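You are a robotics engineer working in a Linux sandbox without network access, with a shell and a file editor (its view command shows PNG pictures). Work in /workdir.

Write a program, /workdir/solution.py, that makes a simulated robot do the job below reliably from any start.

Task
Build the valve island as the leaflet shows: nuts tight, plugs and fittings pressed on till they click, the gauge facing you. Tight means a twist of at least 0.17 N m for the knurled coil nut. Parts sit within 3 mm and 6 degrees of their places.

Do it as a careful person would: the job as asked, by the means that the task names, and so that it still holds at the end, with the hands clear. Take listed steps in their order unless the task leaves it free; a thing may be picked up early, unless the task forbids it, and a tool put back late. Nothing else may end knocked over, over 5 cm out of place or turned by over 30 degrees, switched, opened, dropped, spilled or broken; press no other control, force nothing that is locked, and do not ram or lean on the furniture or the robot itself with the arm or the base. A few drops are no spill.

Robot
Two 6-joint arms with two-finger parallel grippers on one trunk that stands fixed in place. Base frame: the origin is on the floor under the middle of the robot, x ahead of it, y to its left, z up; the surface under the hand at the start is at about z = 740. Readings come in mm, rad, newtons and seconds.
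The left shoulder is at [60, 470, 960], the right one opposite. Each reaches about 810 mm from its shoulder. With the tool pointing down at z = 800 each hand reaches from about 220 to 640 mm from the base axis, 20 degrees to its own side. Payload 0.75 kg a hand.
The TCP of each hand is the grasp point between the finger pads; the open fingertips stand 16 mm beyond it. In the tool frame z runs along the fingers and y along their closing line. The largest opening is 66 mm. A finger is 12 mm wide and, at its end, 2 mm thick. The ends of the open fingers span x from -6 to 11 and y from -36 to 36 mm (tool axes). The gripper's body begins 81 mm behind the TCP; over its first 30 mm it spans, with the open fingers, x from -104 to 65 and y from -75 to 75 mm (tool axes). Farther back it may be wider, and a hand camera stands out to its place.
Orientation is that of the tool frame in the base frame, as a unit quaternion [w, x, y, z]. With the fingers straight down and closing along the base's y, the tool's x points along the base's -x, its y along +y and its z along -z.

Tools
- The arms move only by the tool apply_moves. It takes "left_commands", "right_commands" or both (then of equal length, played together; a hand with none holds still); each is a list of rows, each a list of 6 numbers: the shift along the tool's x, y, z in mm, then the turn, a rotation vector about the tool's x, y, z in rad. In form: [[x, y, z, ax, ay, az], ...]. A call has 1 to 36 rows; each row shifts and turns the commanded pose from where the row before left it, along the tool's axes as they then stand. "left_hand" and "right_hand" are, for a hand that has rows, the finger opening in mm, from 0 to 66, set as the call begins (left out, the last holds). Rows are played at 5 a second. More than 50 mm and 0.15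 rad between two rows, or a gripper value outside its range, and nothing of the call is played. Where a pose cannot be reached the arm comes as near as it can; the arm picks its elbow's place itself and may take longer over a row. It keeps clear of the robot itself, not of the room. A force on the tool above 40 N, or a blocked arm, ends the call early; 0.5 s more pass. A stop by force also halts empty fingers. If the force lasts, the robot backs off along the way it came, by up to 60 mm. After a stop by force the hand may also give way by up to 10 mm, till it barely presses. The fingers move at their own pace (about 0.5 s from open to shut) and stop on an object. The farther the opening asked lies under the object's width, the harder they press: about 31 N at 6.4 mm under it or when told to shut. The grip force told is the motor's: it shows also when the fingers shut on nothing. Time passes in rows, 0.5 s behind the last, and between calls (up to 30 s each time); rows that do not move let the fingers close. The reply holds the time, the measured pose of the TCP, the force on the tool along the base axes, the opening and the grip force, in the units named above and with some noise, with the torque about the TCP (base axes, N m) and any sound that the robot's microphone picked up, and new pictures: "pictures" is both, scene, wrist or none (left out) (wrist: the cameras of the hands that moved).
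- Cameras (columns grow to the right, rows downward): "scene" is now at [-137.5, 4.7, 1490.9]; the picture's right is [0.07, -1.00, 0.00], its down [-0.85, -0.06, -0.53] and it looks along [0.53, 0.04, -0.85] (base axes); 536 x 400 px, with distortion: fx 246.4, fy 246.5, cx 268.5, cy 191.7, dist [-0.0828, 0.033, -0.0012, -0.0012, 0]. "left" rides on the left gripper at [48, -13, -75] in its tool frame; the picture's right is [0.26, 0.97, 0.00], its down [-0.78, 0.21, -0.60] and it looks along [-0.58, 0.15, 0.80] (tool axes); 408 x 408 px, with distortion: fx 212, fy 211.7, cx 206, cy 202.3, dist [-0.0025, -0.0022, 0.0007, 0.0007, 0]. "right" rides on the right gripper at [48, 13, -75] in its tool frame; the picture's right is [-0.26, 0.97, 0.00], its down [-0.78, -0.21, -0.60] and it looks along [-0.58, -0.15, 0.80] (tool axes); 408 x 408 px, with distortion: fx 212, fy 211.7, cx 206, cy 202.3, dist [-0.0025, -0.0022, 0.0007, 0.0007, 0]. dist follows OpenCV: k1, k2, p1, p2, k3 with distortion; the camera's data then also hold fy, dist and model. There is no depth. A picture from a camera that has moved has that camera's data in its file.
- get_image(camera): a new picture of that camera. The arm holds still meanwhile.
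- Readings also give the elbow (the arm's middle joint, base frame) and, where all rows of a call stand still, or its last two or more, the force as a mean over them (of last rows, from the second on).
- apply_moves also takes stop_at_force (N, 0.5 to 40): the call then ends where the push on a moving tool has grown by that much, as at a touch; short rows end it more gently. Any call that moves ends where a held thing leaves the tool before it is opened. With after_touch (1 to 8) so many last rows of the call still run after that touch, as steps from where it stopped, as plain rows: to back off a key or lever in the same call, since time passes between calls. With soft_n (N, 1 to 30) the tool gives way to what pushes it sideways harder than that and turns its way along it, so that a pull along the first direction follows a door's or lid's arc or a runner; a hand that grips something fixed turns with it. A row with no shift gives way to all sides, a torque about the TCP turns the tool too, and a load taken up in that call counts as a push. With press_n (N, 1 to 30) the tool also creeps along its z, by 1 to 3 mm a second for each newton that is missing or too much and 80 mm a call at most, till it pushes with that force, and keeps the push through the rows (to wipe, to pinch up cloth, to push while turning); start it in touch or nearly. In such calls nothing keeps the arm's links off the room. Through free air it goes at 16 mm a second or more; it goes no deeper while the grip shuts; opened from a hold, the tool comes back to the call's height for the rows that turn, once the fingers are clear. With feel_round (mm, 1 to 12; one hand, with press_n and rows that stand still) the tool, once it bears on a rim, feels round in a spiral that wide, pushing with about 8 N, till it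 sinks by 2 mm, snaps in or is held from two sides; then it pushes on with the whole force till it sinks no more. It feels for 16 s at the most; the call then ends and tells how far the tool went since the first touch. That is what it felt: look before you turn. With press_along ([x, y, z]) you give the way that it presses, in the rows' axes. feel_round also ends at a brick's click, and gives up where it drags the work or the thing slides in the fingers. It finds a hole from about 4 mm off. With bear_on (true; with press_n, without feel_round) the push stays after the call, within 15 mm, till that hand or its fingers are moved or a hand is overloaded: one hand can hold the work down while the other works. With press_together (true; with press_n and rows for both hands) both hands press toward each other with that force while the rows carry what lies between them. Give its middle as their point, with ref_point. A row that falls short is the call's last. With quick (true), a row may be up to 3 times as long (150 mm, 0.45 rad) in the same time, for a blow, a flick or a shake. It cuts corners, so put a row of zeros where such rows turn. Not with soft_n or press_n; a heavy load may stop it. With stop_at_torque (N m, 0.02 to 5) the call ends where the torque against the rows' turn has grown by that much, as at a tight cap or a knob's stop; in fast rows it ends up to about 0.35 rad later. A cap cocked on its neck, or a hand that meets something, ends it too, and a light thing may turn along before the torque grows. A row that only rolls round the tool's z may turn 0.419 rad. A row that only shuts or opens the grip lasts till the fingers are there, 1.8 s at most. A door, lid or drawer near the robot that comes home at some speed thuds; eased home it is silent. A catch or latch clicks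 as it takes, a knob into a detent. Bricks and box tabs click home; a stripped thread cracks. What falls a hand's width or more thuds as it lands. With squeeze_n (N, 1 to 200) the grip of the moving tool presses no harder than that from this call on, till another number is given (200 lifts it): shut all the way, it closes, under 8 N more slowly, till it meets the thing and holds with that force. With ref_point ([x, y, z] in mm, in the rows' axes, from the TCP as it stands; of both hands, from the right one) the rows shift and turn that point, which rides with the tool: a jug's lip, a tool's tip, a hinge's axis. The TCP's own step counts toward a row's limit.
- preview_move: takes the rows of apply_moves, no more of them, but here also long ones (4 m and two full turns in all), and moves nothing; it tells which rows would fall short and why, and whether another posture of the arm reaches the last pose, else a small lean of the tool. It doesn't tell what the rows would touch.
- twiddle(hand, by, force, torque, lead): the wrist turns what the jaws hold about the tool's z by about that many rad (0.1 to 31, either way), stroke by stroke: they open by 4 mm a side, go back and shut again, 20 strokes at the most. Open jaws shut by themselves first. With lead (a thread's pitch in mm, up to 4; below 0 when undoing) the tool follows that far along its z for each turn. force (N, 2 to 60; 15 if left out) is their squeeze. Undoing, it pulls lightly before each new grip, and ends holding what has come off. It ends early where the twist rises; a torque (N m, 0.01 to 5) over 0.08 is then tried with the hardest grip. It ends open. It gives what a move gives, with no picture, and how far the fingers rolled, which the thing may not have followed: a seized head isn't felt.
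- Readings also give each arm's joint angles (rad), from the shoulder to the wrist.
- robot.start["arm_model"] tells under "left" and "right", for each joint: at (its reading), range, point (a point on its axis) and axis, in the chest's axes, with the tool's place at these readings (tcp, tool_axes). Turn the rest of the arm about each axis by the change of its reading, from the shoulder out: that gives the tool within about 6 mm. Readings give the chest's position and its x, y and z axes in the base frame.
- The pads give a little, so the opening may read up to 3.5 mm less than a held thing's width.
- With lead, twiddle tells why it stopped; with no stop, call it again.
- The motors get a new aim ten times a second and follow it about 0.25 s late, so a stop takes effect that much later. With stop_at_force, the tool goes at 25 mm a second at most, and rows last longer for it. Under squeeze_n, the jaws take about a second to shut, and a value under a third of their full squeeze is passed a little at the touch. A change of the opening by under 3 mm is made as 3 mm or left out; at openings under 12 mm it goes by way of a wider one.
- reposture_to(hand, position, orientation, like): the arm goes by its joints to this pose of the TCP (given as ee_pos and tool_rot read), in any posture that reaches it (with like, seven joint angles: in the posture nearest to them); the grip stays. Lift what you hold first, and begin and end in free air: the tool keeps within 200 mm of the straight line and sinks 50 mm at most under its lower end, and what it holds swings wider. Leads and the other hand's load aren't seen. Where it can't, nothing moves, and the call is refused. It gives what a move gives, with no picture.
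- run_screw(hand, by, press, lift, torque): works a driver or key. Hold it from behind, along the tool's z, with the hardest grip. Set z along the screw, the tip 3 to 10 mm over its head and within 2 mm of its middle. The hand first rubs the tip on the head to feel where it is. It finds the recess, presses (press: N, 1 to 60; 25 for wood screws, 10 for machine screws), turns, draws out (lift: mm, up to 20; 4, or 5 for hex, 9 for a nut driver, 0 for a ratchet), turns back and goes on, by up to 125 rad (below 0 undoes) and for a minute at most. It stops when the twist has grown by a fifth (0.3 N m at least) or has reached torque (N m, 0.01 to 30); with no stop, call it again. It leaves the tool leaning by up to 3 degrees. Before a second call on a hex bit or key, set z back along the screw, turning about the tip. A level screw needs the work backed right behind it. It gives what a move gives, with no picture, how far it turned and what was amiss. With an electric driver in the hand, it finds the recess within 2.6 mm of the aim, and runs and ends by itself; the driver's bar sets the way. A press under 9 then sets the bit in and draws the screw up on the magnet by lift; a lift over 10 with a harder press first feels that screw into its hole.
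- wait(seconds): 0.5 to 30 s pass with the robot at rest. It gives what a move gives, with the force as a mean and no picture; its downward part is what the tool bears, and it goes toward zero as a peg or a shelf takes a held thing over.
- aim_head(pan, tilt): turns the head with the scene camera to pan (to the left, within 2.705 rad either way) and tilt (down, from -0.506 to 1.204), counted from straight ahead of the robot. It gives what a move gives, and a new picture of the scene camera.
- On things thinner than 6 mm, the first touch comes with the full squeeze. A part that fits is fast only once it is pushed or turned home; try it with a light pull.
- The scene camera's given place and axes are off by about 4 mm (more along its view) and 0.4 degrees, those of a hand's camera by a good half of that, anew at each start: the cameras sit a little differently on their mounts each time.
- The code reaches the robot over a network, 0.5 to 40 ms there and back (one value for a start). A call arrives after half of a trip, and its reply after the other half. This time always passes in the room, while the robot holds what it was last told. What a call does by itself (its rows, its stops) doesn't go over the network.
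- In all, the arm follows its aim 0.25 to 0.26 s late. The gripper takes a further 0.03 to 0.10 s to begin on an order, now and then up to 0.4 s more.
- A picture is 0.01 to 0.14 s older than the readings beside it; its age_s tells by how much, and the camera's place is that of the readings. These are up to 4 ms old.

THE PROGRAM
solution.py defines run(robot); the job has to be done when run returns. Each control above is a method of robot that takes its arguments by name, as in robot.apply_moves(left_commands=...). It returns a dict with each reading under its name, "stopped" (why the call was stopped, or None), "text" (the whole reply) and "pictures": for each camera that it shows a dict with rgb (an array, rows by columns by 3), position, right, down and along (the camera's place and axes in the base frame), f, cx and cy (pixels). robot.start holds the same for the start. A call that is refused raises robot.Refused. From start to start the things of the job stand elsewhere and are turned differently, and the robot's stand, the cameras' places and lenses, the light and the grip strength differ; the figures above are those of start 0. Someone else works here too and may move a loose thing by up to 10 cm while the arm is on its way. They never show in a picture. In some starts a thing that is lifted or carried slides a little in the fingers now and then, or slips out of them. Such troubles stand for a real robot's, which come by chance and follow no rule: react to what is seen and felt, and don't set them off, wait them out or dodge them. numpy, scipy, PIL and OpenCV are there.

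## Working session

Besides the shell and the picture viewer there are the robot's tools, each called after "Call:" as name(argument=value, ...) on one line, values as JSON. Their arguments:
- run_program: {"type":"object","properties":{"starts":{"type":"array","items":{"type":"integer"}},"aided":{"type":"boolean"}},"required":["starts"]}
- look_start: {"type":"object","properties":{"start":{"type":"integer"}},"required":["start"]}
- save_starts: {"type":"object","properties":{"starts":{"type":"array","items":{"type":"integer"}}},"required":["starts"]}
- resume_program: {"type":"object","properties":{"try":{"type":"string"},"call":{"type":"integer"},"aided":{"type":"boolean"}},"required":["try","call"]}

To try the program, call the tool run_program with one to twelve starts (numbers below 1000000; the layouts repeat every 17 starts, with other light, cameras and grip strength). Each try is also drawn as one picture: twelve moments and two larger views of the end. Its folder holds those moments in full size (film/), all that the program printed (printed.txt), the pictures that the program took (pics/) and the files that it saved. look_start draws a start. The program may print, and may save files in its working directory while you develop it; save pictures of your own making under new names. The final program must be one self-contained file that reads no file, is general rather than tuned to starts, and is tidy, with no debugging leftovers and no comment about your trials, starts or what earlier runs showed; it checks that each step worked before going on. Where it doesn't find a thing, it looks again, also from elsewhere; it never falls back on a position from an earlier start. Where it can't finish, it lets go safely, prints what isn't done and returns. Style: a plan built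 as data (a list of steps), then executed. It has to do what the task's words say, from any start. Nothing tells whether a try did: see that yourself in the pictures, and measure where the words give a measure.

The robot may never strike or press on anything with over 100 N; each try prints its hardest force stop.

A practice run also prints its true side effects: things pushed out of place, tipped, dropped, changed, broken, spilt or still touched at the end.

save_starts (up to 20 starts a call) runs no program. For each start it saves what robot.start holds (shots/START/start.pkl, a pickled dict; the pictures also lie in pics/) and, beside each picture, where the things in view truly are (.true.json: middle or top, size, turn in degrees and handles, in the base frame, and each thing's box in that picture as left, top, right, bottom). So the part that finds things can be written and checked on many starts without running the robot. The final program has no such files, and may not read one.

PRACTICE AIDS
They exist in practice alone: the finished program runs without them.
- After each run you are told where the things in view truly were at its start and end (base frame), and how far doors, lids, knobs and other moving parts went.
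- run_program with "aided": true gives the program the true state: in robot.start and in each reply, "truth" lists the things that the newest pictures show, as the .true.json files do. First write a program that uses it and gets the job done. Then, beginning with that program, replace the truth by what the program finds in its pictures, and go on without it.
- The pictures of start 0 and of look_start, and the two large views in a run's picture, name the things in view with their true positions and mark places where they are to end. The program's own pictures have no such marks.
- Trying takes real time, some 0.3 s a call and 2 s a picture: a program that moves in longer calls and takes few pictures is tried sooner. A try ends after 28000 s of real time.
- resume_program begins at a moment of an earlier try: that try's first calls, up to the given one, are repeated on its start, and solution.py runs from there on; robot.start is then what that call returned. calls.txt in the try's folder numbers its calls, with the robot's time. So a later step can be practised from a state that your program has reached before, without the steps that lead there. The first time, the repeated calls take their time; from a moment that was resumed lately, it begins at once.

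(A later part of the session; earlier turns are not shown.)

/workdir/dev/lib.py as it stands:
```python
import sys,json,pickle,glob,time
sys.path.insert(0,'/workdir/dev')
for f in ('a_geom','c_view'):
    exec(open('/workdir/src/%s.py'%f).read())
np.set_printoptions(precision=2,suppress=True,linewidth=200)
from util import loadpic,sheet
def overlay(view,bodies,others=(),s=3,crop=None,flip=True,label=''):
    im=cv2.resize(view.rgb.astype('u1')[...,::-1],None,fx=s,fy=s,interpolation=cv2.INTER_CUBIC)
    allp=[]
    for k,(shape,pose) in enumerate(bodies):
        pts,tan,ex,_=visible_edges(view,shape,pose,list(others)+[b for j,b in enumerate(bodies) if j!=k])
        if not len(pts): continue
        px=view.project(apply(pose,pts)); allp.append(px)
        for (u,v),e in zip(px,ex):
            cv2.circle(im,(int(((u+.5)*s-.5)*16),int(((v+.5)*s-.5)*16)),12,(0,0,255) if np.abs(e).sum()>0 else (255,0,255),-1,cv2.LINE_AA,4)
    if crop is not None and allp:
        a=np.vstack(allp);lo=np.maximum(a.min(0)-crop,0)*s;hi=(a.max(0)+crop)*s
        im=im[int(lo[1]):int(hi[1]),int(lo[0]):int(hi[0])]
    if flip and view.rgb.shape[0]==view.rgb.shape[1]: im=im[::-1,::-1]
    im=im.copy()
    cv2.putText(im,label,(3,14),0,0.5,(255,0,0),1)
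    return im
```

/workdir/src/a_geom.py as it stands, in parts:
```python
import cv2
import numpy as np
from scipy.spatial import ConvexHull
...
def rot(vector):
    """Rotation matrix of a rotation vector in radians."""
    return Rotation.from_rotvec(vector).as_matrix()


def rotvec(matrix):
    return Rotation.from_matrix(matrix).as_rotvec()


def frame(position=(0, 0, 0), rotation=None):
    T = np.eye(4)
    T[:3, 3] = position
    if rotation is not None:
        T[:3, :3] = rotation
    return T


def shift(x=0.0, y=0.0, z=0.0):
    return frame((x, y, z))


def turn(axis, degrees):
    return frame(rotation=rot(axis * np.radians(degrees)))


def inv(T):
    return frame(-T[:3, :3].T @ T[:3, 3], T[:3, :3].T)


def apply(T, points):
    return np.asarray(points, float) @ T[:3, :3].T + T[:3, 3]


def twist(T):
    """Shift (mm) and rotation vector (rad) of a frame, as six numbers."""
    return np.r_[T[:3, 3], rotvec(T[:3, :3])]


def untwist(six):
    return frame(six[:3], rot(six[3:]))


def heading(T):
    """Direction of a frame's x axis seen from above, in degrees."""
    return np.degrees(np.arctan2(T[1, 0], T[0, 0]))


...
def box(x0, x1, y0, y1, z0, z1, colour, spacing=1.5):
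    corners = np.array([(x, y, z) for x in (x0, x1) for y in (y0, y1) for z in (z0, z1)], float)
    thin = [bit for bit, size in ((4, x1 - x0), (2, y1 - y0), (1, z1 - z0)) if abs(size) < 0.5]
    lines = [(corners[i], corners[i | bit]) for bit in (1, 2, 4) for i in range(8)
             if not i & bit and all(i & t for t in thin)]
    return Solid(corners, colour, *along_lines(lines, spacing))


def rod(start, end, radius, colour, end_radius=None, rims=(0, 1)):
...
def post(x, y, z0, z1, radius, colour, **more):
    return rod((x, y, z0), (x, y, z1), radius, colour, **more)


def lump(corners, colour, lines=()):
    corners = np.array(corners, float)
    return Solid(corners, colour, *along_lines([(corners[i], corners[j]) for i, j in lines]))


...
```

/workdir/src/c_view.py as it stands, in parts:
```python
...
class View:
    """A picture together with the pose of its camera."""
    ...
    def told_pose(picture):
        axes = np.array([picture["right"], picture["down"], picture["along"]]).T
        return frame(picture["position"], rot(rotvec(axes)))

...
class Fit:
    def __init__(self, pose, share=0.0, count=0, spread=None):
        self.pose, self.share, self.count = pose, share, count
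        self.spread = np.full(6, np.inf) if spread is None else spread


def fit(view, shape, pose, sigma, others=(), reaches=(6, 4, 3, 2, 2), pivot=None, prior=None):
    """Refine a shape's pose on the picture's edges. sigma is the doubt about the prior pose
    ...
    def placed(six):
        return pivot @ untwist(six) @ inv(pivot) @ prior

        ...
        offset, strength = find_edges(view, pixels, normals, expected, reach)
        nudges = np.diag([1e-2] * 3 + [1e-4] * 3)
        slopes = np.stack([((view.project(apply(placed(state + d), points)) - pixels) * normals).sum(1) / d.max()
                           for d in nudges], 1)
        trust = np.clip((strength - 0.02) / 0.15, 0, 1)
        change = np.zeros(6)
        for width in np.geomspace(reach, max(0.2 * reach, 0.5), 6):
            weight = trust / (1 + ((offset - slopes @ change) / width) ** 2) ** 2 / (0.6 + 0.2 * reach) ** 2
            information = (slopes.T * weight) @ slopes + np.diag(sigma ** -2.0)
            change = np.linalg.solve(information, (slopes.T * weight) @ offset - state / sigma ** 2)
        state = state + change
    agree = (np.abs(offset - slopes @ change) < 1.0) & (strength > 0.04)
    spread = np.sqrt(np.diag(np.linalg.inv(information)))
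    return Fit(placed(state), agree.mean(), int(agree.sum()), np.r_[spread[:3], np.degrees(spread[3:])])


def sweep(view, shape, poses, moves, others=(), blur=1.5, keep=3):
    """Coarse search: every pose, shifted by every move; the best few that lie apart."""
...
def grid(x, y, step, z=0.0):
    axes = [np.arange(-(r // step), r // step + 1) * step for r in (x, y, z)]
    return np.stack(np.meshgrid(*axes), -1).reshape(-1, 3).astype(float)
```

```bash
cd /workdir && python - <<'EOF'
s=open('src/a_geom.py').read()
old=s[s.index('def turn('):s.index('def inv(')]
new='''def hinge(axis, angle):
    """Turn about the x, y or z axis (0, 1, 2) by an angle in radians."""
    T = np.eye(4)
    i, j = (axis + 1) % 3, (axis + 2) % 3
    T[i, i] = T[j, j] = math.cos(angle)
    T[j, i] = math.sin(angle)
    T[i, j] = -T[j, i]
    return T


def turn(axis, degrees):
    return hinge(int(axis.argmax()), math.radians(degrees))


'''
s=s.replace(old,new).replace('import cv2\n','import itertools\nimport math\n\nimport cv2\n',1)
s=s.replace('''def heading(T):''','''def gap(A, B):
    """Distance (mm) and angle (degrees) between two frames."""
    cos = (np.trace(A[:3, :3].T @ B[:3, :3]) - 1) / 2
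    return np.linalg.norm(A[:3, 3] - B[:3, 3]), np.degrees(np.arccos(np.clip(cos, -1, 1)))


def blend(A, B, share):
    """The frame part of the way from A to B."""
    return A @ untwist(share * twist(inv(A) @ B))


def heading(T):''')
open('src/a_geom.py','w').write(s)
s=open('src/c_view.py').read()
s=s.replace('''    def __init__(self, pose, share=0.0, count=0, spread=None):
        self.pose, self.share, self.count = pose, share, count
        self.spread = np.full(6, np.inf) if spread is None else spread
''','''    """A fitted pose, the share and number of edge points that agree with it, and what the
    picture alone tells about it (an information matrix along the pivot's axes)."""

    def __init__(self, pose, share=0.0, count=0, information=None):
        self.pose, self.share, self.count = pose, share, count
        self.information = np.zeros((6, 6)) if information is None else information
''')
s=s.replace('''            information = (slopes.T * weight) @ slopes + np.diag(sigma ** -2.0)
            change = np.linalg.solve(information, (slopes.T * weight) @ offset - state / sigma ** 2)''','''            information = (slopes.T * weight) @ slopes
            change = np.linalg.solve(information + np.diag(sigma ** -2.0),
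                                     (slopes.T * weight) @ offset - state / sigma ** 2)''')
s=s.replace('''    spread = np.sqrt(np.diag(np.linalg.inv(information)))
    return Fit(placed(state), agree.mean(), int(agree.sum()), np.r_[spread[:3], np.degrees(spread[3:])])''','''    return Fit(placed(state), agree.mean(), int(agree.sum()), information)''')
open('src/c_view.py','w').write(s)
EOF
cat > src/b_parts.py <<'EOF'


# ---------------------------------------------------------------- the things of the job
# Each shape stands as it will on the island: x away from the robot, y to the left, z up.

TABLE = 740.0
BLACK, DARK, HOLE, GREY = (35, 35, 35), (58, 57, 59), (5, 5, 5), (150, 148, 155)
STEEL, ALUMINIUM, BRASS, BRONZE = (150, 150, 150), (185, 183, 185), (190, 160, 60), (175, 115, 45)
WOOD, WHITE, ORANGE, RING = (225, 160, 90), (215, 210, 205), (250, 160, 50), (60, 135, 225)
TINTS = {"blue": (55, 110, 205), "green": (50, 150, 85), "red": (210, 65, 55)}

STATIONS = {"blue": 55.0, "green": 0.0, "red": -55.0}
PORTS = {"rear left": (22, 105), "front left": (-22, 105), "rear right": (26, -105), "front right": (-26, -105)}
DECK, POST_X, POST_TOP, PORT_TOP = 27.6, 14.0, 67.3, 11.6


def disc(x, y, z, radius, colour):
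    return post(x, y, z - 0.1, z + 0.05, radius, colour)


def manifold_shape():
    """The origin is in the middle of the deck."""
    shape = [box(-44.2, 44, -124.5, 124.5, -DECK, 0, ALUMINIUM, 2.5)]
    shape += [box(-11.6, 11.6, y - 11, y + 11, -DECK, 4.2 - DECK, ALUMINIUM) for y in (-135.6, 135.6)]
    for colour, y in STATIONS.items():
        shape += [box(-24.6, 30.8, y - 12.9, y + 12.9, -0.1, 0.1, DARK),
                  box(-30.8, -24.6, y - 12.9, y + 12.9, -0.1, 0.1, TINTS[colour]),
                  box(-44.3, -44.1, y - 21, y + 21, -23.6, -6.9, TINTS[colour]),
                  post(POST_X, y, 0, POST_TOP, 4.1, STEEL, rims=(1,)),
                  post(-18, y, 0, 27.9, 2.4, STEEL, rims=(1,))]
    for x, y in PORTS.values():
        shape += [post(x, y, 0, PORT_TOP - 2, 7.7, BRASS, rims=(0,)),
                  post(x, y, PORT_TOP - 2, PORT_TOP, 7.8, RING, rims=(1,)),
                  disc(x, y, PORT_TOP, 4.3, (70, 60, 40))]
    return shape


def valve_shape(colour):
    """The origin is at the foot of the large hole."""
    return [box(-46, 18, -14, 14, 0, 26, TINTS[colour]), disc(0, 0, 26, 4.5, HOLE), disc(-32, 0, 26, 2.75, HOLE),
            box(-46.1, -45.9, -12, 12, 13.6, 24, WHITE), rod((-45.9, 0, 7.5), (-46.2, 0, 7.5), 3, (190, 180, 70))]


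SHAPES = {
    "manifold": manifold_shape(),
    "block": [box(-49.8, 49.8, -64.8, 64.8, 0, 18.3, WOOD, 2.5)],
    "coil": [box(-14.8, 15, -14, 14, 0, 30, DARK), box(-45.8, -14.8, -13.9, 13.9, 0, 10.8, DARK),
             disc(0, 0, 30, 4.5, HOLE), box(-36.3, -29.5, -5.7, 5.7, 10.8, 17.5, BRASS)],
    "nut": [post(0, 0, 0, 15.2, 11.2, BRASS)],
    "plug": [box(-10.7, 10.7, -10.6, 10.6, 0, 27.5, GREY), rod((-10.7, 0, 18.1), (-16.8, 0, 18.1), 6.6, BLACK),
             rod((-16.8, 0, 18.1), (-20.6, 0, 18.1), 4.9, BLACK), post(0, 0, 27.5, 28.3, 2.3, ORANGE, rims=(1,))],
    "silencer": [post(0, 0, 11, 46, 7.75, BRONZE, end_radius=6.8), post(0, 0, 0, 11, 4, BRONZE, rims=(0,))],
    "elbow": [post(0, 0, 11, 35, 7.1, BLACK, rims=(0,)), rod((0, 0, 27.9), (0, -18.3, 27.9), 7.2, BLACK, rims=(1,)),
              rod((0, -18.3, 27.9), (0, -21.1, 27.9), 6.6, RING, rims=(1,)), post(0, 0, 0, 11, 4, BLACK, rims=(0,))],
    "gauge": [rod((9.5, 0, 42), (-9.5, 0, 42), 20, BLACK), rod((-9.4, 0, 42), (-9.6, 0, 42), 17.8, WHITE),
              box(-5.8, 5.8, -5.8, 5.8, 11, 24, BRONZE), post(0, 0, 0, 11, 4, BRONZE, rims=(0,))],
}
SHAPES.update({colour + " valve": valve_shape(colour) for colour in TINTS})


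@functools.lru_cache(maxsize=200)
def finger_shape(opening):
    """Both fingers in the tool frame."""
    shape = []
    for side in (1, -1):
        def out(y):
            return side * (opening / 2 + y)

        blade = [(x, out(y), 16.2) for y in (-0.1, 1.7) for x in (8.4, -1.5)]
        blade += [(23, out(6.05), -50), (-24.6, out(6.05), -50), (22.1, out(28.7), -50), (-24.6, out(28.7), -50)]
        shape += [lump(blade, BLACK, [(0, 1), (1, 5), (2, 6)]),
                  rod((16.2, out(7), -49), (16.2, out(25.5), -49), 10.6, BLACK, rims=()),
                  lump(list(itertools.product((-20, 19), (out(7), out(25.7)), (-81, -50))), BLACK)]
    return shape
EOF
sed -i 's/^import itertools/import functools\nimport itertools/' src/a_geom.py
cat > src/d_arm.py <<'EOF'


# ---------------------------------------------------------------- the arms

class Trouble(Exception):
    """A step did not go as planned."""


class Link:
    """The robot, its newest readings and the sounds heard."""

    def __init__(self, robot):
        self.robot, self.reading, self.sounds = robot, robot.start, []

    def call(self, tool, **arguments):
        try:
            reply = getattr(self.robot, tool)(**arguments)
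        except self.robot.Refused as refusal:
            raise Trouble(f"the robot refused a move: {refusal}")
        if "left_ee_pos" in reply:
            self.reading = reply
        self.sounds += [line for line in reply.get("text", "").splitlines() if line.startswith("sound")]
        return reply

    def picture(self, camera):
        return self.call("get_image", camera=camera)["pictures"][camera]


class Arm:
    """One arm. Its pose is the true one: the readings, corrected by what its camera has seen."""

    UPPER, BEND, FORE, HAND = math.hypot(300, 59.55), math.atan2(59.55, 300), 300.0, 199.75
    LIMITS = np.array([(-3.05, -1.81, 0.04, -3.05, -1.83, -3.05), (3.05, 1.22, 3.1, 3.05, 2.19, 3.05)])
    # How far a joint rests from its command: by gravity, and to either side by friction (rad).
    DROOP = np.array([0, 12, -6, 0, 6, 0]) / 1000
    SLACK = np.array([5, 13, 8, 5, 4.5, 7]) / 1000
    # Doubt about the joints' zeros, their flexing, the shoulder's place, the camera's mount, and
    # what is left over at any one pose.
    DOUBT = np.r_[0.03, 0.02, 0.02, 0.05, 0.04, 0.04, [0.01] * 3, 8, 8, 3, [3.0] * 3, [0.004] * 3,
                  [0.5] * 3, [0.003] * 3]

    def __init__(self, link, name):
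        self.link, self.name = link, name
        self.side = 1 if name == "right" else -1
        self.shoulder = np.array([60, -470 * self.side, 960.0])
        self.told_mount = inv(self.read_pose()) @ View.told_pose(link.reading["pictures"][name])
        self.errors, self.covariance = np.zeros(len(self.DOUBT)), np.diag(self.DOUBT ** 2)
        self.command = self.joints
        self.droop, self.slack, self.bearing = self.DROOP.copy(), self.SLACK.copy(), np.zeros(6)

    # -- kinematics

    def chain(self, q):
        """The frames of shoulder, elbow, wrist and tool."""
        s = self.side
        shoulder = frame(self.shoulder) @ hinge(2, s * q[0]) @ hinge(1, q[1])
        elbow = shoulder @ shift(59.55, 0, 300) @ hinge(1, q[2])
        wrist = elbow @ shift(z=self.FORE) @ hinge(2, s * q[3]) @ hinge(1, q[4])
        return shoulder, elbow, wrist, wrist @ hinge(2, s * q[5]) @ shift(z=self.HAND)

    def forward(self, q):
        return self.chain(q)[3]

    def inverse(self, T):
        """Joint angles for a tool pose, or None beyond the arm's length."""
        w = T[:3, 3] - self.HAND * T[:3, 2] - self.shoulder
        cos = (w @ w - self.UPPER ** 2 - self.FORE ** 2) / (2 * self.UPPER * self.FORE)
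        if abs(cos) > 1:
            return None
        bend, waist = math.acos(cos), math.atan2(w[1], w[0])
        lift = (math.atan2(math.hypot(w[0], w[1]), w[2]) - self.BEND
                - math.atan2(self.FORE * math.sin(bend), self.UPPER + self.FORE * cos))
        M = (hinge(2, waist) @ hinge(1, lift + bend + self.BEND))[:3, :3].T @ T[:3, :3]
        return np.array([self.side * waist, lift, bend + self.BEND, self.side * math.atan2(M[1, 2], M[0, 2]),
                         math.acos(min(M[2, 2], 1)), self.side * math.atan2(M[2, 1], -M[2, 0])])

    def true_pose(self, q, errors=None):
        e = self.errors if errors is None else errors
        shoulder, elbow, wrist, tool = self.chain(q)
        lever = [(tool[:3, 3] - joint[:3, 3]) @ np.cross(Z, joint[:3, 1]) / -500 for joint in (shoulder, elbow, wrist)]
        bent = q + e[:6]
        bent[[1, 2, 4]] += e[6:9] * lever
        return frame(e[9:12]) @ self.forward(bent) @ untwist(e[18:24])

    def solve(self, T):
        """The readings at which the tool truly has this pose, or None."""
        aim = T
        for _ in range(3):
            q = self.inverse(aim)
            if q is None:
                return None
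            aim = aim @ inv(self.true_pose(q)) @ T
        return self.inverse(aim)

    def jacobian(self, q, point):
        """Motion of a point of the tool, and turn of the tool, for each joint's turn."""
        shoulder, elbow, wrist, tool = self.chain(q)
        axes = np.array([self.side * Z, shoulder[:3, 1], elbow[:3, 1], self.side * elbow[:3, 2], wrist[:3, 1],
                         self.side * wrist[:3, 2]])
        pivots = np.array([f[:3, 3] for f in (shoulder, shoulder, elbow, wrist, wrist, wrist)])
        return np.vstack([np.cross(axes, apply(tool, point) - pivots).T, axes.T])

    # -- readings

    def read(self, key):
        return np.array(self.link.reading[f"{self.name}_{key}"], float)

    def read_pose(self):
        w, x, y, z = self.read("tool_rot")
        told = Rotation.from_quat([x, y, z, w]).as_matrix()
        reckoned = self.forward(np.delete(self.read("joint angles"), 2))[:3, :3]
        return frame(self.read("ee_pos"), told @ rot(0.6 * rotvec(told.T @ reckoned)))

    @property
    def joints(self):
        q = np.delete(self.read("joint angles"), 2)
        miss = self.read("ee_pos") - self.forward(q)[:3, 3]
        slopes = self.jacobian(q, np.zeros(3))[:3]
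        return q + slopes.T @ np.linalg.solve(slopes @ slopes.T + 100 ** 2 * np.eye(3), miss)

    @property
    def pose(self):
        return self.true_pose(self.joints)

    @property
    def opening(self):
        return float(self.read("gripper_width"))

    # -- the camera, and calibration by it

    def mount(self, errors=None):
        return self.told_mount @ untwist((self.errors if errors is None else errors)[12:18])

    def fingers(self):
        return finger_shape(round(self.opening, 1)), self.pose

    def view(self, picture=None):
        return View(self.link.picture(self.name) if picture is None else picture, self.pose @ self.mount())

    def forget_local_error(self):
        self.errors[18:], self.covariance[18:], self.covariance[:, 18:] = 0, 0, 0
        self.covariance[18:, 18:] = np.diag(self.DOUBT[18:] ** 2)

    def learn(self, miss_at, information):
        """Kalman update. miss_at gives, for a set of errors, the miss that a picture has measured."""
        nudges = np.diag(self.DOUBT * 1e-3)
        errors = self.errors
        for _ in range(2):
            miss = miss_at(errors)
            slopes = np.stack([(miss_at(errors + d) - miss) / d.max() for d in nudges], 1)
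            noise = np.linalg.inv(information + np.diag([1e-4] * 3 + [1.0] * 3))
            gain = self.covariance @ slopes.T @ np.linalg.inv(slopes @ self.covariance @ slopes.T + noise)
            errors = self.errors - gain @ (miss + slopes @ (self.errors - errors))
        self.errors, self.covariance = errors, self.covariance - gain @ slopes @ self.covariance

    def calibrate_mount(self, view):
        """Find where the camera sits, from the outline of the open fingers."""
        shape, tool = self.fingers()
        seen = fit(view, shape, tool, (3, 3, 3, 0.25, 0.25, 0.25), reaches=(12, 10, 8, 6, 4, 3, 2, 2))
        if seen.share > 0.6:
            in_camera = inv(view.pose) @ seen.pose
            self.learn(lambda e: twist(inv(self.mount(e) @ in_camera)), seen.information / 4)
        return seen.share > 0.6

    # -- motion

    def play(self, commands, opening=None, **options):
        """Send joint commands as rows. Returns why the motion was stopped, or None."""
        rows, last = [], self.command
        for q in commands:
            span = twist(inv(self.forward(last)) @ self.forward(q))
            count = math.ceil(max(np.linalg.norm(span[:3]) / 42, np.linalg.norm(span[3:]) / 0.13,
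                                  np.abs(q - last).max() / 0.2, 1e-9))
            poses = [self.forward(last + (q - last) * k / count) for k in range(count + 1)]
            rows += [twist(inv(a) @ b).tolist() for a, b in zip(poses, poses[1:])]
            last = q
        if opening is not None:
            options[self.name + "_hand"] = float(opening)
        for first in range(0, len(rows), 36):
            reply = self.link.call("apply_moves", **{self.name + "_commands": rows[first:first + 36]}, **options)
            if reply["stopped"]:
                self.command, self.bearing = self.joints, np.zeros(6)
                return reply["stopped"]
        self.command = last
        return None

    def follow(self, path, **options):
        """Go through these joint angles, each joint commanded ahead by its friction."""
        commands, last = [], self.joints
        for q in path:
            self.bearing = np.clip(self.bearing + (q - last) / 0.002, -1, 1)
            commands.append(q - self.droop + self.bearing * self.slack)
            last = q
        return self.play(commands, **options)

    def line(self, goal, step=12.0, start=None):
        """Joint angles along the straight way to a pose."""
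        start = self.pose if start is None else start
        distance, angle = gap(start, goal)
        count = math.ceil(max(distance / step, 3 * angle / step, 1e-9))
        path = [self.solve(blend(start, goal, k / count)) for k in range(1, count + 1)]
        if any(q is None for q in path):
            raise Trouble(f"out of the {self.name} arm's reach")
        return path

    def settle(self, goal, point=(0, 0, 0), within=0.25, angle=0.3, tries=12):
        """Creep until a point of the tool is where the goal pose has it."""
        stuck = np.zeros(6)
        for _ in range(tries):
            q, pose = self.joints, self.pose
            miss = np.r_[apply(goal, point) - apply(pose, point), rotvec(goal[:3, :3] @ pose[:3, :3].T)]
            turned = np.degrees(np.linalg.norm(miss[3:])) > angle
            if np.linalg.norm(miss[:3]) < within and not turned:
                return True
            slopes = self.jacobian(q, point)
            wanted = np.linalg.solve(slopes, miss)
            wanted[3:] *= turned & (np.abs(wanted[3:]) > np.radians(angle) / 2.5)
            wanted[:3] = np.linalg.solve(slopes[:3, :3], miss[:3] - slopes[:3, 3:] @ wanted[3:])
            way = np.sign(wanted) * (np.abs(wanted) > within / 2500)
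            reverse = way * (way - self.bearing) * self.slack * 0.85
            stuck *= way == self.bearing
            self.bearing = np.where(way == 0, self.bearing, way)
            if self.play([self.command + way * (np.abs(wanted) + reverse + stuck)]):
                return False
            moved = (self.joints - q) * way > np.minimum(0.3 * np.abs(wanted), 0.001)
            stuck = np.where(moved, 0, np.minimum(stuck + 0.05 * self.slack, 0.15 * self.slack))
            self.droop = np.where(moved, self.joints - self.command + self.bearing * self.slack, self.droop)
        return False

    def grip(self, opening, **options):
        self.play([self.command] * 2, opening, **options)
EOF
cat > dev/build.py <<'EOF'
import sys,glob
# build.py [extra files]: concatenates src/*.py (and extras) into solution.py
s=''.join(open(f).read() for f in sorted(glob.glob('/workdir/src/[a-z]_*.py')))
for f in sys.argv[1:]: s+='\n\n'+open(f).read()
open('/workdir/solution.py','w').write(s)
EOF
sed -i "s/for f in ('a_geom','c_view'):/for f in sorted(glob.glob('\/workdir\/src\/[a-z]_*.py')):/; s/exec(open('\/workdir\/src\/%s.py'%f).read())/exec(compile(open(f).read(),f,'exec'))/" dev/lib.py
cat > dev/x1.py <<'EOF'
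import pickle,time
np.set_printoptions(precision=2,suppress=True,linewidth=200)
DOWN=frame(rotation=np.diag([-1.,1,-1]))
def hand(p,yaw,lean,roll=0): return frame(p)@turn(Z,yaw)@turn(Y,-lean)@DOWN@turn(Z,roll)
M=shift(577,-52.7,767.6)
LOG=[]
_call=Link.call
def call(self,tool,**k):
    r=_call(self,tool,**k);LOG.append((tool,k,{a:b for a,b in r.items() if a!='pictures'}));return r
Link.call=call
def jgo(arm,T):
    q0,q1=arm.joints,arm.solve(T);n=int(np.abs(q1-q0).max()/.08)+4
    arm.forget_local_error()
    return arm.follow([q0+(q1-q0)*(1-np.cos(np.pi*k/n))/2 for k in range(1,n+1)])
def register(arm,view,others=(),first=False):
    others=[arm.fingers(),*others];S=SHAPES['manifold']
    pivot=frame(apply(view.pose,(0,0,130)))
    starts=[M]
    if first: starts=sweep(view,S,[pivot@turn(Z,a)@inv(pivot)@M for a in (-6,-3,0,3,6)],grid(24,24,2),others)
    s=max((fit(view,S,p,(10,10,10,4,4,4) if first else (3,3,3,1.5,1.5,1.5),others,(8,6,4,3,2,2) if first else (4,3,2,2),pivot,M) for p in starts),key=lambda f:f.count)
    q=arm.joints;rel=inv(view.pose)@s.pose
    print('  reg',round(s.share,2),s.count,twist(inv(pivot)@s.pose@inv(M)@pivot)*[1,1,1,57,57,57],np.sqrt(np.diag(np.linalg.inv(s.information+1e-9*np.eye(6))))*[1,1,1,57,57,57])
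    if s.share>.5:
        arm.forget_local_error()
        arm.learn(lambda e:twist(inv(pivot)@arm.true_pose(q,e)@arm.mount(e)@rel@inv(M)@pivot),s.information/4)
        view.pose=arm.pose@arm.mount()
    return s
def miss(arm,T): return np.r_[arm.pose[:3,3]-T[:3,3],np.degrees(rotvec(arm.pose[:3,:3]@T[:3,:3].T))]
def run(robot):
    link=Link(robot);L,R=Arm(link,'left'),Arm(link,'right')
    try:
        for a in (L,R): print(a.calibrate_mount(a.view(robot.start['pictures'][a.name])),a.errors[12:18])
        jgo(L,hand((400,300,1000),0,0))
        for i,(p,yaw,lean,roll) in enumerate([((520,-80,900),0,35,180),((480,-100,830),30,35,0),((560,-110,880),0,20,180),((550,0,870),0,48,180)]):
            T=hand(p,yaw,lean,roll);jgo(R,T);print('go',miss(R,T));register(R,R.view(),first=i<2);print(np.degrees(R.errors[:9]),R.errors[9:12])
        rng=np.random.default_rng(0)
        for base in (hand((550,0,870),0,48,180),hand((560,-107,880),0,22,180)):
          jgo(R,base)
          for k in range(6):
            T=frame(rng.normal(0,[1,1,1]))@base@untwist(np.r_[0,0,0,rng.normal(0,.005,3)])
            n=len(LOG);print('target',k,miss(R,T))
            _play=R.play
            def play(c,**o):
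                q0=R.joints;c0=R.command;r=_play(c,**o);print('   dc',((R.command-c0)*1000).round(1),'dq',((R.joints-q0)*1000).round(1),'lag',((R.joints-R.command)*1000).round(1),miss(R,T));return r
            R.play=play
            ok=R.settle(T);del R.play
            print(ok,len(LOG)-n)
          register(R,R.view())
          for z in (10,20):
            T=shift(z=-z)@base;R.follow(R.line(T,3));print('down',miss(R,T));R.settle(T);print('  ',miss(R,T))
        # stop semantics
        T=hand((400,-60,790),0,30,180);jgo(R,hand((400,-60,900),0,30,180));R.follow(R.line(T));R.settle(T);R.grip(0)
        print('lag',(R.joints-R.command)*1000)
        s=R.follow(R.line(shift(z=-60)@T,3),stop_at_force=5);print(s,R.pose[:3,3],LOG[-1][2]['text'][:200],R.read('ft_force'))
        for k in range(2): R.play([R.command]);print('still',R.pose[:3,3],R.read('ft_force'))
        R.follow(R.line(T,4));print('up',miss(R,T));R.settle(T);print('lag',(R.joints-R.command)*1000)
        print(link.call('preview_move',right_commands=[[0,0,0,0,0,0]])['text'])
        T2=shift(z=-25)@T;R.follow(R.line(T2,3));R.settle(T2);print('near',R.pose[:3,3],R.read('ft_force'))
        for k in range(14):
            R.play([R.solve(shift(z=-4)@R.true_pose(R.command))]);print('push',R.true_pose(R.command)[:3,3],R.pose[:3,3],R.read('ft_force'),R.read('moment'))
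        R.follow(R.line(T,4));print('up',miss(R,T))
    finally: pickle.dump(LOG,open('log.pkl','wb'))
EOF
python dev/build.py dev/x1.py && python -c "import solution"
```

```text
(no output)
```

Call:
run_program(starts=[0])

```text
start 0: the program ran to its end; ended at 233 s after 263 calls; force stops 2, the hardest at 40 N; side effects: none; picture: runs/007_start0/film.png
truly, at the start (base frame, mm): blue valve middle [379.0, 102.0, 753.0], turned -88.0 degrees; solenoid coil middle [624.0, 258.0, 755.0], turned -58.0 degrees; green valve middle [394.0, 237.0, 753.0], turned -106.0 degrees; solenoid coil middle [471.0, 71.0, 755.0], turned -78.0 degrees; red valve middle [377.0, 147.0, 753.0], turned -90.0 degrees; solenoid coil middle [585.0, 139.0, 755.0], turned -113.0 degrees; knurled coil nut middle [397.0, -220.0, 748.0], turned 121.0 degrees; coil plug middle [464.0, -199.0, 754.0], turned -125.0 degrees; knurled coil nut middle [477.0, -314.0, 748.0], turned 72.0 degrees; coil plug middle [527.0, -311.0, 754.0], turned -113.0 degrees; knurled coil nut middle [445.0, -249.0, 748.0], turned 88.0 degrees; coil plug middle [499.0, -247.0, 754.0], turned -75.0 degrees; bronze silencer middle [605.0, -250.0, 770.0], turned -68.0 degrees; bronze silencer middle [631.0, -315.0, 770.0], turned -68.0 degrees; stem elbow middle [660.0, -235.0, 765.0], turned -68.0 degrees; pressure gauge middle [683.0, -294.0, 778.0], turned -68.0 degrees
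truly, at the end (base frame, mm): blue valve middle [379.0, 102.0, 753.0], turned -88.0 degrees; solenoid coil middle [624.0, 258.0, 755.0], turned -58.0 degrees; green valve middle [394.0, 237.0, 753.0], turned -106.0 degrees; solenoid coil middle [471.0, 71.0, 755.0], turned -78.0 degrees; red valve middle [377.0, 147.0, 753.0], turned -90.0 degrees; solenoid coil middle [585.0, 139.0, 755.0], turned -113.0 degrees; knurled coil nut middle [397.0, -220.0, 748.0], turned 121.0 degrees; coil plug middle [464.0, -199.0, 754.0], turned -125.0 degrees; knurled coil nut middle [445.0, -249.0, 748.0], turned 88.0 degrees; bronze silencer middle [605.0, -250.0, 770.0], turned -68.0 degrees; bronze silencer middle [631.0, -315.0, 770.0], turned -68.0 degrees; stem elbow middle [660.0, -235.0, 765.0], turned -68.0 degrees; pressure gauge middle [683.0, -294.0, 778.0], turned -68.0 degrees; white star segment middle [483.0, 423.0, 746.0], turned -86.0 degrees; fittings block middle [644.0, -272.0, 749.0], turned -68.0 degrees; white star segment middle [583.0, 422.0, 746.0], turned -93.0 degrees
 dq [ -2.3   0.2  -4.6  -0.1  14.3 -14. ] lag [ 0.3  4.4 -1.   1.7  1.6 -1.7] [-0.88 -0.69  0.54 -0.25  0.43  0.31]
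   dc [  9.4 -22.6  18.1  -4.5 -18.3  21.8] dq [ -0.8  -0.1   1.6 -10.2  -9.3  15. ] lag [ -9.9  26.9 -17.5  -4.1  10.6  -8.5] [ 1.57 -1.32  1.02 -0.08 -0.27 -0.31]
False 12
  reg 0.89 886 [-0.2  -0.02 -0.4  -0.03 -0.12 -0.04] [0.13 0.15 0.19 0.1  0.1  0.04]
down [-1.9   1.2  -1.3   0.49  0.08 -0.24]
   [ 0.59  0.51 -1.16  0.25 -0.16 -0.21]
down [-0.24 -0.    1.51  0.36 -0.26 -0.27]
   [-0.46  0.52 -3.6   0.12 -0.06  0.45]
lag [ -2.4   -0.63  -4.32 -13.44   0.54   7.91]
stopped in row 6 (right hand): the force on the tool changed by as much as was asked; the commanded pose now lies on the row's line, as far along as the tool got [400.69 -64.47 774.34] t: 203.7
left_ee_pos: [398.2, 303.2, 1005.3]
left_tool_rot: [0.009, 0.0, 1.0, -0.009]
left_ft_force: [0.4, -0.8, -0.7]
left_moment: [0.02, 0.01, -0.05]
left_gripper_width: 65.9
left_gripper_force: 0.1 [ 0.6 -0.4 -0.7]
still [400.7  -64.46 774.43] [ 1.9  0.4 -1.7]
still [400.68 -64.47 774.57] [ 0.2 -0.5 -1.3]
up [-3.26  4.2   6.15  0.94  0.36 -0.03]
lag [ 7.01  4.31 12.29 -2.79  0.71  4.48]
every row is in reach
near [400.18 -57.71 765.7 ] [-4.7 -6.3  1.8]
push [399.02 -56.9  755.29] [400.54 -56.96 762.37] [-1.6 -3.   3.6] [-0.11  0.06 -0.02]
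push [399.02 -56.9  751.29] [400.48 -57.34 758.08] [-2.1 -5.1  3.4] [-0.08  0.05 -0.02]
push [399.02 -56.89 747.29] [400.48 -57.41 755.66] [-4.7 -9.1  6.3] [0.01 0.05 0.04]
push [399.02 -56.89 743.29] [400.66 -57.28 755.56] [ -7.9 -10.8  13.2] [0.02 0.06 0.11]
push [399.02 -56.89 739.29] [400.63 -57.17 755.47] [-10.8 -14.9  18.7] [0.02 0.09 0.11]
push [399.03 -56.89 735.29] [400.74 -57.06 755.39] [-15.9 -18.5  24. ] [-0.02  0.12  0.1 ]
push [401.02 -53.76 755.48] [401.02 -53.76 755.48] [-7.3 -9.5 15.1] [-0.18  0.07 -0.05]
push [401.02 -53.75 751.48] [400.73 -53.89 755.6 ] [0.7 1.7 2.7] [-0.09 -0.08  0.03]
push [401.02 -53.75 747.48] [400.83 -53.86 755.58] [-2.1 -2.4  6.3] [-0.12  0.06 -0.01]
push [401.02 -53.75 743.48] [400.93 -53.75 755.47] [-6.7 -7.1 12.7] [0.01 0.11 0.01]
push [401.02 -53.75 739.48] [400.99 -53.73 755.41] [-10.6 -11.   19.5] [0.02 0.14 0.04]
push [401.02 -53.75 735.48] [401.09 -53.62 755.3 ] [-14.5 -15.4  24.9] [0.01 0.09 0.1 ]
push [400.68 -53.69 755.52] [400.68 -53.69 755.52] [-0.1 -0.1  2.4] [0.02 0.03 0.04]
push [400.68 -53.69 751.52] [400.85 -53.29 755.52] [-4.4 -4.8  5.3] [-0.06  0.03 -0.03]
up [-1.52 -4.32 -5.72 -0.49  0.58 -0.67]
```

```bash
cd /workdir && sed -n 1,75p runs/007_start0/printed.txt | cut -c1-210; python - <<'EOF'
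import pickle
L=pickle.load(open('/workdir/runs/007_start0/log.pkl','rb'))
for t,k,r in L:
    if r['stopped']: print(r['stopped'],[l for l in r['text'].splitlines() if not l.startswith(('left','right_','chest','head'))])
EOF
```

```text
True [ 0.51  1.32  1.99 -0.    0.   -0.  ]
True [ 0.26  0.53  1.22  0.    0.   -0.  ]
go [ 1.98 -0.02  0.1  -0.65 -0.51  0.62]
  reg 0.93 1082 [ 2.17 -5.25 -3.41  1.35  1.79 -2.68] [0.24 0.18 0.27 0.08 0.15 0.06]
[ 0.92 -0.02  0.03 -2.05 -0.67 -0.96 -0.01  0.01 -0.  ] [-1.89 -0.71 -0.11]
go [ 1.09 -1.51  0.73  0.3  -0.11 -0.39]
  reg 0.83 1077 [-0.02  0.25  0.1  -0.08  0.28  0.09] [0.17 0.15 0.17 0.08 0.14 0.09]
[ 0.74  0.04 -0.01 -2.03 -0.78 -1.08 -0.04 -0.02  0.02] [-3.38 -0.04 -0.51]
go [ 0.99 -1.16 -0.93 -0.26  0.16  0.01]
  reg 0.85 903 [-0.58 -0.2  -0.43 -0.11 -0.1  -0.03] [0.12 0.13 0.19 0.09 0.09 0.04]
[ 0.68  0.    0.21 -1.96 -0.89 -1.16 -0.16  0.04  0.02] [-2.83  0.81 -0.62]
go [ 3.18 -0.67 -2.05 -0.42 -0.07  0.19]
  reg 0.93 838 [ 0.48  0.36  0.35 -0.02 -0.2  -0.03] [0.14 0.11 0.21 0.09 0.13 0.05]
[ 0.74  0.07  0.01 -1.92 -0.88 -1.14 -0.07  0.08  0.03] [-2.77 -0.12  0.05]
target 0 [ 3.63 -1.32 -1.59 -0.76 -0.6   0.23]
   dc [  3.2 -11.4  12.   21.6   0.    7.9] dq [ 3.6 -9.8 23.4 13.  -7.9 14. ] lag [ -8.9  37.  -16.4 -10.2   5.1 -13.1] [-1.28 -0.3  -5.17 -0.07  0.32  0.08]
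   dc [ -8.9  -2.3 -24.1   0.   14.7 -17.3] dq [  0.9  -0.6 -17.2   3.1  21.   -5. ] lag [ 1.  38.7 -9.5 -7.1 11.4 -0.8] [-0.89 -0.99  0.48 -0.14  0.22 -0.56]
   dc [ -1.4  -2.1  19.9 -11.4 -21.5   0. ] dq [ -0.3  -0.9   2.4  -7.  -16.   -5. ] lag [  2.1  39.9 -26.9  -2.8  16.9  -5.8] [ 0.43  1.22  1.66 -0.07 -0.32  0.33]
   dc [-1.8 -1.5  5.9 12.3  0.  15.8] dq [ -1.4  -3.8  15.    3.9 -10.    9. ] lag [  2.5  37.7 -17.8 -11.2   6.8 -12.6] [-0.44  0.6  -1.55  0.29  0.07  0.27]
   dc [  8.8  25.4 -24.8   0.   19.8 -16.3] dq [ 0.2 -0.7 -4.9  3.  14.5 -4. ] lag [-6.2 11.7  2.2 -8.2  1.5 -0.4] [-0.82 -1.13 -0.24 -0.05  0.26 -0.19]
   dc [  0.3   4.5  -6.2 -11.6 -10.1   0. ] dq [  0.    2.1 -19.4  -2.1   1.5 -12. ] lag [ -6.5   9.3 -11.    1.3  13.1 -12.4] [ 1.37  1.32  5.93  0.11 -0.39  0.24]
   dc [ 0.   1.7 26.7  0.  -4.5 22.7] dq [  0.   -0.2  19.4  -7.9 -13.4  23. ] lag [ -6.5   7.4 -18.3  -6.6   4.2 -12.1] [ 0.57  0.55  0.17  0.43 -0.32 -0.01]
   dc [  0.4   3.  -20.4  15.   17.6 -23.5] dq [ 0.2  0.2 -1.2  8.2 15.7 -6. ] lag [ -6.8   4.6   0.8 -13.4   2.4   5.5] [-0.86 -1.79 -1.14 -0.08  0.28 -0.5 ]
   dc [  0.    3.   -5.3   0.  -13.6  -6.1] dq [ -0.1   7.7 -17.9   8.7  -0.3 -17. ] lag [ -6.9   9.3 -11.8  -4.7  15.7  -5.5] [-0.1   0.84 -0.45 -0.03  0.32  0.07]
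   dc [  0.4 -28.2  26.8 -18.2  -6.7  22.7] dq [ -0.1  -0.3  15.2 -10.2 -10.7   7. ] lag [ -7.3  37.1 -23.4   3.3  11.7 -21.1] [-0.27  0.01 -4.38 -0.37  0.18  0.34]
   dc [  0.7  -6.5 -15.3   0.   12.    4.3] dq [ 0.2 -3.7 -2.8 -5.7 13.1  9. ] lag [ -7.8  40.  -10.9  -2.4  12.8 -16.4] [ 0.23 -1.95 -0.74 -0.36 -0.08 -0.47]
   dc [  0.   -1.9  14.1  14.5 -15.8 -17.1] dq [  0.2  -4.2   3.2  13.9 -18.4  -9. ] lag [ -7.6  37.7 -21.8  -2.9  10.2  -8.3] [-0.73  2.14  0.04  0.45  0.2   0.48]
False 12
target 1 [-1.9   1.06  1.39  0.78  0.18  0.71]
   dc [  0.7  43.1 -49.  -12.9  34.8  -6.4] dq [ -0.4  14.4 -37.4  -8.1  34.3  -7. ] lag [ -8.7   9.  -10.3   1.9   9.7  -8.8] [ 1.16 -1.42  5.42  0.02 -0.37 -0.34]
   dc [  1.3   7.2  14.5  13.3 -14.5   0. ] dq [  1.9   4.6   9.3   1.  -15.3   0. ] lag [ -8.1   6.4 -15.5 -10.4   8.9  -8.8] [-0.47  0.76 -0.65 -0.03 -0.12  0.38]
   dc [ -9.5   2.6 -21.9   3.6  16.    0. ] dq [ 0.2  2.  -6.8  6.1 10.2  2. ] lag [ 1.6  5.8 -0.4 -8.   3.2 -6.8] [-0.99  0.11 -0.55  0.11  0.17 -0.16]
   dc [-1.5  1.6 -4.2  0.   0.   0. ] dq [-1.9  1.7 -8.8  3.   4.4  0. ] lag [ 1.2  6.  -4.9 -4.9  7.6 -6.8] [ 0.25 -0.3   1.06  0.37  0.15 -0.48]
   dc [  9.4 -23.1  20.5 -13.8 -13.7  -3.9] dq [ -0.3  -0.6  16.5 -12.2 -18.2   0. ] lag [-8.5 28.4 -8.9 -3.3  3.1 -2.9] [ 0.65 -0.08 -2.57 -0.11 -0.18  0.36]
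   dc [  1.3  -0.7 -22.6  15.   19.4  -3.6] dq [  0.1   0.6 -22.4  14.   22.1  -6. ] lag [-9.6 29.7 -8.7 -4.3  5.8 -5.4] [ 0.61 -0.17  2.89  0.3   0.11 -0.44]
   dc [  1.5  -1.8  26.6 -15.4 -18.   14.2] dq [  0.8  -0.9  16.2  -6.6 -16.3   4. ] lag [-10.3  30.6 -19.1   4.6   7.5 -15.5] [-0.12  0.64 -1.14  0.15  0.03  0.18]
   dc [-9.2 -3.8  3.8  0.   0.   0. ] dq [ 0.1 -0.7 10.9 -9.1 -3.7  3. ] lag [ -1.   33.7 -12.   -4.5   3.7 -12.5] [-0.21 -0.68 -3.57 -0.36 -0.1   0.32]
   dc [  0.   22.3 -27.   16.7  17.4 -15.8] dq [ -0.1   1.8 -31.6  16.1  25.6  -8. ] lag [ -1.1  13.2 -16.6  -5.2  12.   -4.7] [ 0.41 -0.13  4.19  0.27  0.08 -0.58]
   dc [  8.7 -23.5  31.3 -15.7 -23.6  15. ] dq [  0.2  -0.9  26.4 -12.1 -27.2   7. ] lag [ -9.6  35.8 -21.5  -1.6   8.4 -12.7] [-0.11  0.62 -2.59 -0.02 -0.09  0.39]
   dc [ -8.7  -0.5 -22.2  12.7  19.  -14.8] dq [ 0.1  0.2  2.8  0.  10.7  1. ] lag [ -0.8  36.5   3.6 -14.4   0.1   3.1] [-0.93 -1.81 -4.28 -0.51  0.2  -0.08]
   dc [ -0.5  -2.1 -10.6   4.7   0.   -4.5] dq [ -0.1  -0.5 -16.5   8.2   4.7 -10. ] lag [ -0.4  38.   -2.3 -10.9   4.8  -2.4] [-0.07  0.19  1.18 -0.04  0.08  0.02]
False 12
target 2 [ 3.56  1.36  1.72 -0.07  0.1  -0.16]
   dc [ 11.5 -11.2  37.9   0.    0.    0. ] dq [  2.  -10.7  20.7   5.5   4.2  -2. ] lag [ -9.9  38.6 -19.6  -5.4   9.   -4.4] [ 0.12 -0.55  0.16 -0.59  0.77 -0.19]
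   dc [  1.4 -12.7  32.  -27.9 -34.3  39.6] dq [  2.9 -17.4  40.9 -26.6 -39.6  32. ] lag [ -8.4  33.9 -10.7  -4.1   3.7 -12. ] [-0.54  2.04  1.04  0.25 -0.33  0.64]
   dc [-10.2  28.1 -24.7  13.9  22.4 -14.6] dq [  0.1  -0.  -12.7   4.1  19.4   1. ] lag [  1.9   5.8   1.3 -13.9   0.6   3.5] [-0.33  0.58  4.58  0.3  -0.25 -0.23]
   dc [ -1.7   6.9  15.2   0.  -12.   -4.7] dq [ -3.    6.    3.6   8.7 -12.6 -10. ] lag [  0.7   5.  -10.3  -5.2   0.1  -1.8] [-0.09  0.96 -1.31  0.18  0.26  0.4 ]
   dc [  9.7 -22.4 -15.2 -15.7  15.3  18.2] dq [  0.5   0.8 -10.4 -12.9  22.    3. ] lag [ -8.6  28.3  -5.6  -2.4   6.8 -17. ] [ 1.33 -2.08  2.7  -0.48 -0.29 -0.44]
   dc [  0.7  -1.8  22.4  14.8 -21.8   2.3] dq [  0.6  -1.2   9.2  10.9 -19.3  11. ] lag [ -8.7  28.9 -18.8  -6.3   9.3  -8.3] [-0.34  1.1  -0.49  0.68  0.15 -0.16]
   dc [  0.2  22.6 -14.8 -13.8  13.3 -19.7] dq [ -0.4   0.1   0.2  -9.    5.2 -14. ] lag [-9.3  6.4 -3.9 -1.5  1.2 -2.6] [ 0.58 -0.55  0.24 -0.41 -0.16  0.24]
   dc [ 0.7  0.  -1.1 12.7  0.  17.7] dq [ 0.6  4.5 -7.4  2.1  1.3  9. ] lag [ -9.4  10.9 -10.1 -12.2   2.4 -11.2] [ 0.65  0.4  -0.24  0.12 -0.14 -0.15]
   dc [  0.4 -25.6  19.1   0.    0.    0. ] dq [ 1.5 -0.4  2.5  7.2 10.7  1. ] lag [ -8.4  36.  -26.8  -5.   13.2 -10.2] [-1.51 -0.93 -2.18 -0.09  0.43 -0.62]
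   dc [ -9.9  -4.6   4.1 -13.5 -19.4 -16.4] dq [ -0.2  -6.   17.6 -10.9 -27.9 -10. ] lag [  1.4  34.7 -13.3  -2.4   4.6  -3.8] [-0.88  1.49 -2.39 -0.38 -0.13  1.02]
   dc [ -1.8  23.9 -26.4  14.   23.1  18.3] dq [  0.1  -0.6 -22.3   8.9  30.    2. ] lag [  3.2  10.2  -9.1  -7.5  11.5 -20.2] [-0.45 -0.25  4.17 -0.04 -0.01 -0.38]
   dc [ -1.9   3.3  22.5 -11.3 -21.8   3.3] dq [ -1.5   2.7  11.2 -10.3 -21.7  17. ] lag [  3.6   9.6 -20.5  -6.5  11.5  -6.4] [ 0.8   0.75  0.24  0.5  -0.37 -0.11]
False 12
target 3 [-1.94 -0.52 -0.87 -0.04 -0.4  -0.43]
   dc [ -4.8   4.2 -28.4  25.    0.  -35.6] dq [ -5.5   6.2 -21.5  24.4   3.  -37. ] lag [  2.9  11.6 -13.5  -7.1  14.4  -7.8] [ 0.07  0.28  0.23 -0.21  0.23  0.28]
   dc [  9.3 -23.9  19.9 -15.7  -3.3  25. ] dq [ -0.1  -0.8  22.7 -10.1 -16.   21. ] lag [ -6.5  34.7 -10.8  -1.6   1.8 -11.8] [-0.77 -0.7  -6.04 -0.07  0.25  0.22]
   dc [  1.1  -1.2 -29.6  10.7  21.  -18.8] dq [  0.1  -0.7 -22.    7.9  23.7 -17. ] lag [ -7.5  35.3  -3.1  -4.4   4.5 -10.1] [-0.04 -1.28  0.84 -0.36  0.24 -0.16]
   dc [  1.3  -0.4  19.2 -13.2 -18.3  20.7] dq [  0.4  -0.4   2.7  -7.8 -12.1  16. ] lag [ -8.3  35.3 -19.6   1.   10.7 -14.7] [ 0.81  0.43  1.53  0.39 -0.24 -0.18]
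   dc [  0.4  22.7   2.   10.9   9.8 -18.6] dq [ -0.2  -0.2   6.8   4.9   5.9 -11. ] lag [ -9.   12.4 -14.8  -5.    6.8  -7.1] [-0.61 -1.6  -1.8  -0.43  0.31 -0.06]
   dc [  0.5   0.  -17.8   0.  -12.   16. ] dq [  0.2  -0.2  -6.8   0.1 -10.7  11. ] lag [ -9.2  12.2  -3.8  -5.    8.1 -12.1] [ 0.5   1.62  1.41  0.75 -0.11 -0.04]
   dc [  0.4   1.7  15.4 -11.2  14.6 -18.4] dq [  1.6   0.   -0.6 -14.2  11.3  -6. ] lag [ -8.1  10.6 -19.9  -8.    4.7   0.3] [ 0.88 -0.37  2.77 -0.36 -0.58 -0.02]
   dc [ -9.8   2.    3.3  20.5 -12.2   0. ] dq [ 0.3  4.1  3.2 21.2 -1.4 -5. ] lag [  2.   12.7 -20.   -7.3  15.5  -4.7] [-2.05  0.33 -3.6  -0.15  0.6   0.02]
   dc [ -1.7 -25.9   0.3 -17.6  -3.5  16.1] dq [ -0.8   1.    1.2 -12.  -11.    5. ] lag [  3.   39.5 -19.1  -1.7   7.9 -15.8] [-0.17  1.2  -2.81 -0.03 -0.06  0.36]
   dc [ -0.8  -5.1 -14.8  11.   15.4   0. ] dq [-1.  -4.7 -3.8  8.1 11.9  0. ] lag [  2.8  39.9  -8.1  -4.6   4.4 -15.8] [-0.33 -0.23  0.32  0.19  0.22 -0.27]
   dc [  8.8  22.4  16.  -13.8 -11.7   0. ] dq [ -0.2  -0.7  15.5 -17.  -13.   13. ] lag [-6.2 16.8 -8.5 -7.8  3.1 -2.8] [ 0.34 -1.05 -2.62 -0.03 -0.26 -0.06]
   dc [  1.6 -25.7 -14.2   0.    0.    0. ] dq [ 0.1 -4.8 -5.6 -0.   1.7 -4. ] lag [-7.8 37.7  0.1 -7.8  4.8 -6.8] [ 1.15 -0.14  2.65  0.21 -0.59  0.02]
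False 12
target 4 [ 0.66  0.81  3.27  0.68 -0.53  0.49]
   dc [  1.3  37.1 -23.   16.9  30.8 -23.2] dq [  0.9   0.  -18.4  11.9  25.8 -12. ] lag [ -8.2   0.7   4.8 -12.8  -0.2   4.4] [ 0.01 -0.29  7.71  0.47 -0.17 -0.18]
   dc [  0.5  15.5  -4.7 -11.4 -10.6   0. ] dq [ 0.2 16.5 -4.6 -5.  -8.  -4. ] lag [-8.4  1.6  4.8 -6.4  2.4  0.4] [ 0.43  0.64 -0.61 -0.12 -0.13  0.36]
   dc [  0.  -23.7   0.   10.7  12.6  15.7] dq [ 0.6 -0.4  0.4  5.2  7.7  6. ] lag [ -7.8  24.9   5.2 -12.   -2.5  -9.3] [-0.77 -0.27 -1.43  0.02  0.23 -0.2 ]
   dc [ -8.9  -1.8  -1.  -11.4 -10.1 -14.2] dq [ -0.1   0.6 -16.1   1.7   2.5 -13. ] lag [ 1.  27.3 -9.9  1.  10.1 -8.1] [ 0.77  1.67  4.    0.15 -0.17  0.18]
stopped in row 6 (right hand): the force on the tool changed by as much as was asked; the commanded pose now lies on the row's line, as far along as the tool got ['t: 203.7', "right joints allow a turn about the tool's z of: [4.538, -1.396]", "stopped in row 6 (right hand): the force on the tool changed by as much as was asked; the commanded pose now lies on the row's line, as far along as the tool got"]
stopped in row 1 (right hand): the force on the tool passed its limit at 40 N (the readings are from after the stop); the commanded pose is now the measured one ['t: 225.1', "right joints allow a turn about the tool's z of: [4.538, -1.396]", 'stops so far: 1, the hardest at 40 N', 'stopped in row 1 (right hand): the force on the tool passed its limit at 40 N (the readings are from after the stop); the commanded pose is now the measured one']
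stopped in row 1 (right hand): the force on the tool passed its limit at 40 N (the readings are from after the stop); the commanded pose is now the measured one ['t: 229.8', "right joints allow a turn about the tool's z of: [4.538, -1.571]", 'stops so far: 2, the hardest at 40 N', 'stopped in row 1 (right hand): the force on the tool passed its limit at 40 N (the readings are from after the stop); the commanded pose is now the measured one']
```

```bash
cd /workdir && python - <<'EOF'
s=open('dev/x1.py').read()
open('dev/xb.py','w').write(s[:s.index('def run(')])
EOF
cat > dev/x2.py <<'EOF'
def run(robot):
    link=Link(robot);L,R=Arm(link,'left'),Arm(link,'right')
    try:
        jgo(L,hand((400,300,1000),0,0))
        jgo(R,hand((550,0,890),0,48,180))
        c0=R.command.copy()
        def st(tag,d,n=1):
            R.play([R.command+d]+[R.command+d]*(n-1));print(tag,'c',((R.command-c0)*1000).round(),'q',((R.joints-c0)*1000).round(1),R.read('ee_pos'),link.reading['t'])
        for k in range(3): st('still',0)
        link.call('wait',seconds=5);print('wait',((R.joints-c0)*1000).round(1),R.read('ee_pos'))
        for j in (2,4,1,0):
            e=np.eye(6)[j]/1000
            st('big',40*e);st('still',0);st('still',0)
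            for k in range(3): st('+2',2*e);st('still',0)
            for k in range(12): st('-4',-4*e)
            st('still',0)
    finally: pickle.dump(LOG,open('log.pkl','wb'))
EOF
python dev/build.py dev/xb.py dev/x2.py
```

```text
(no output)
```

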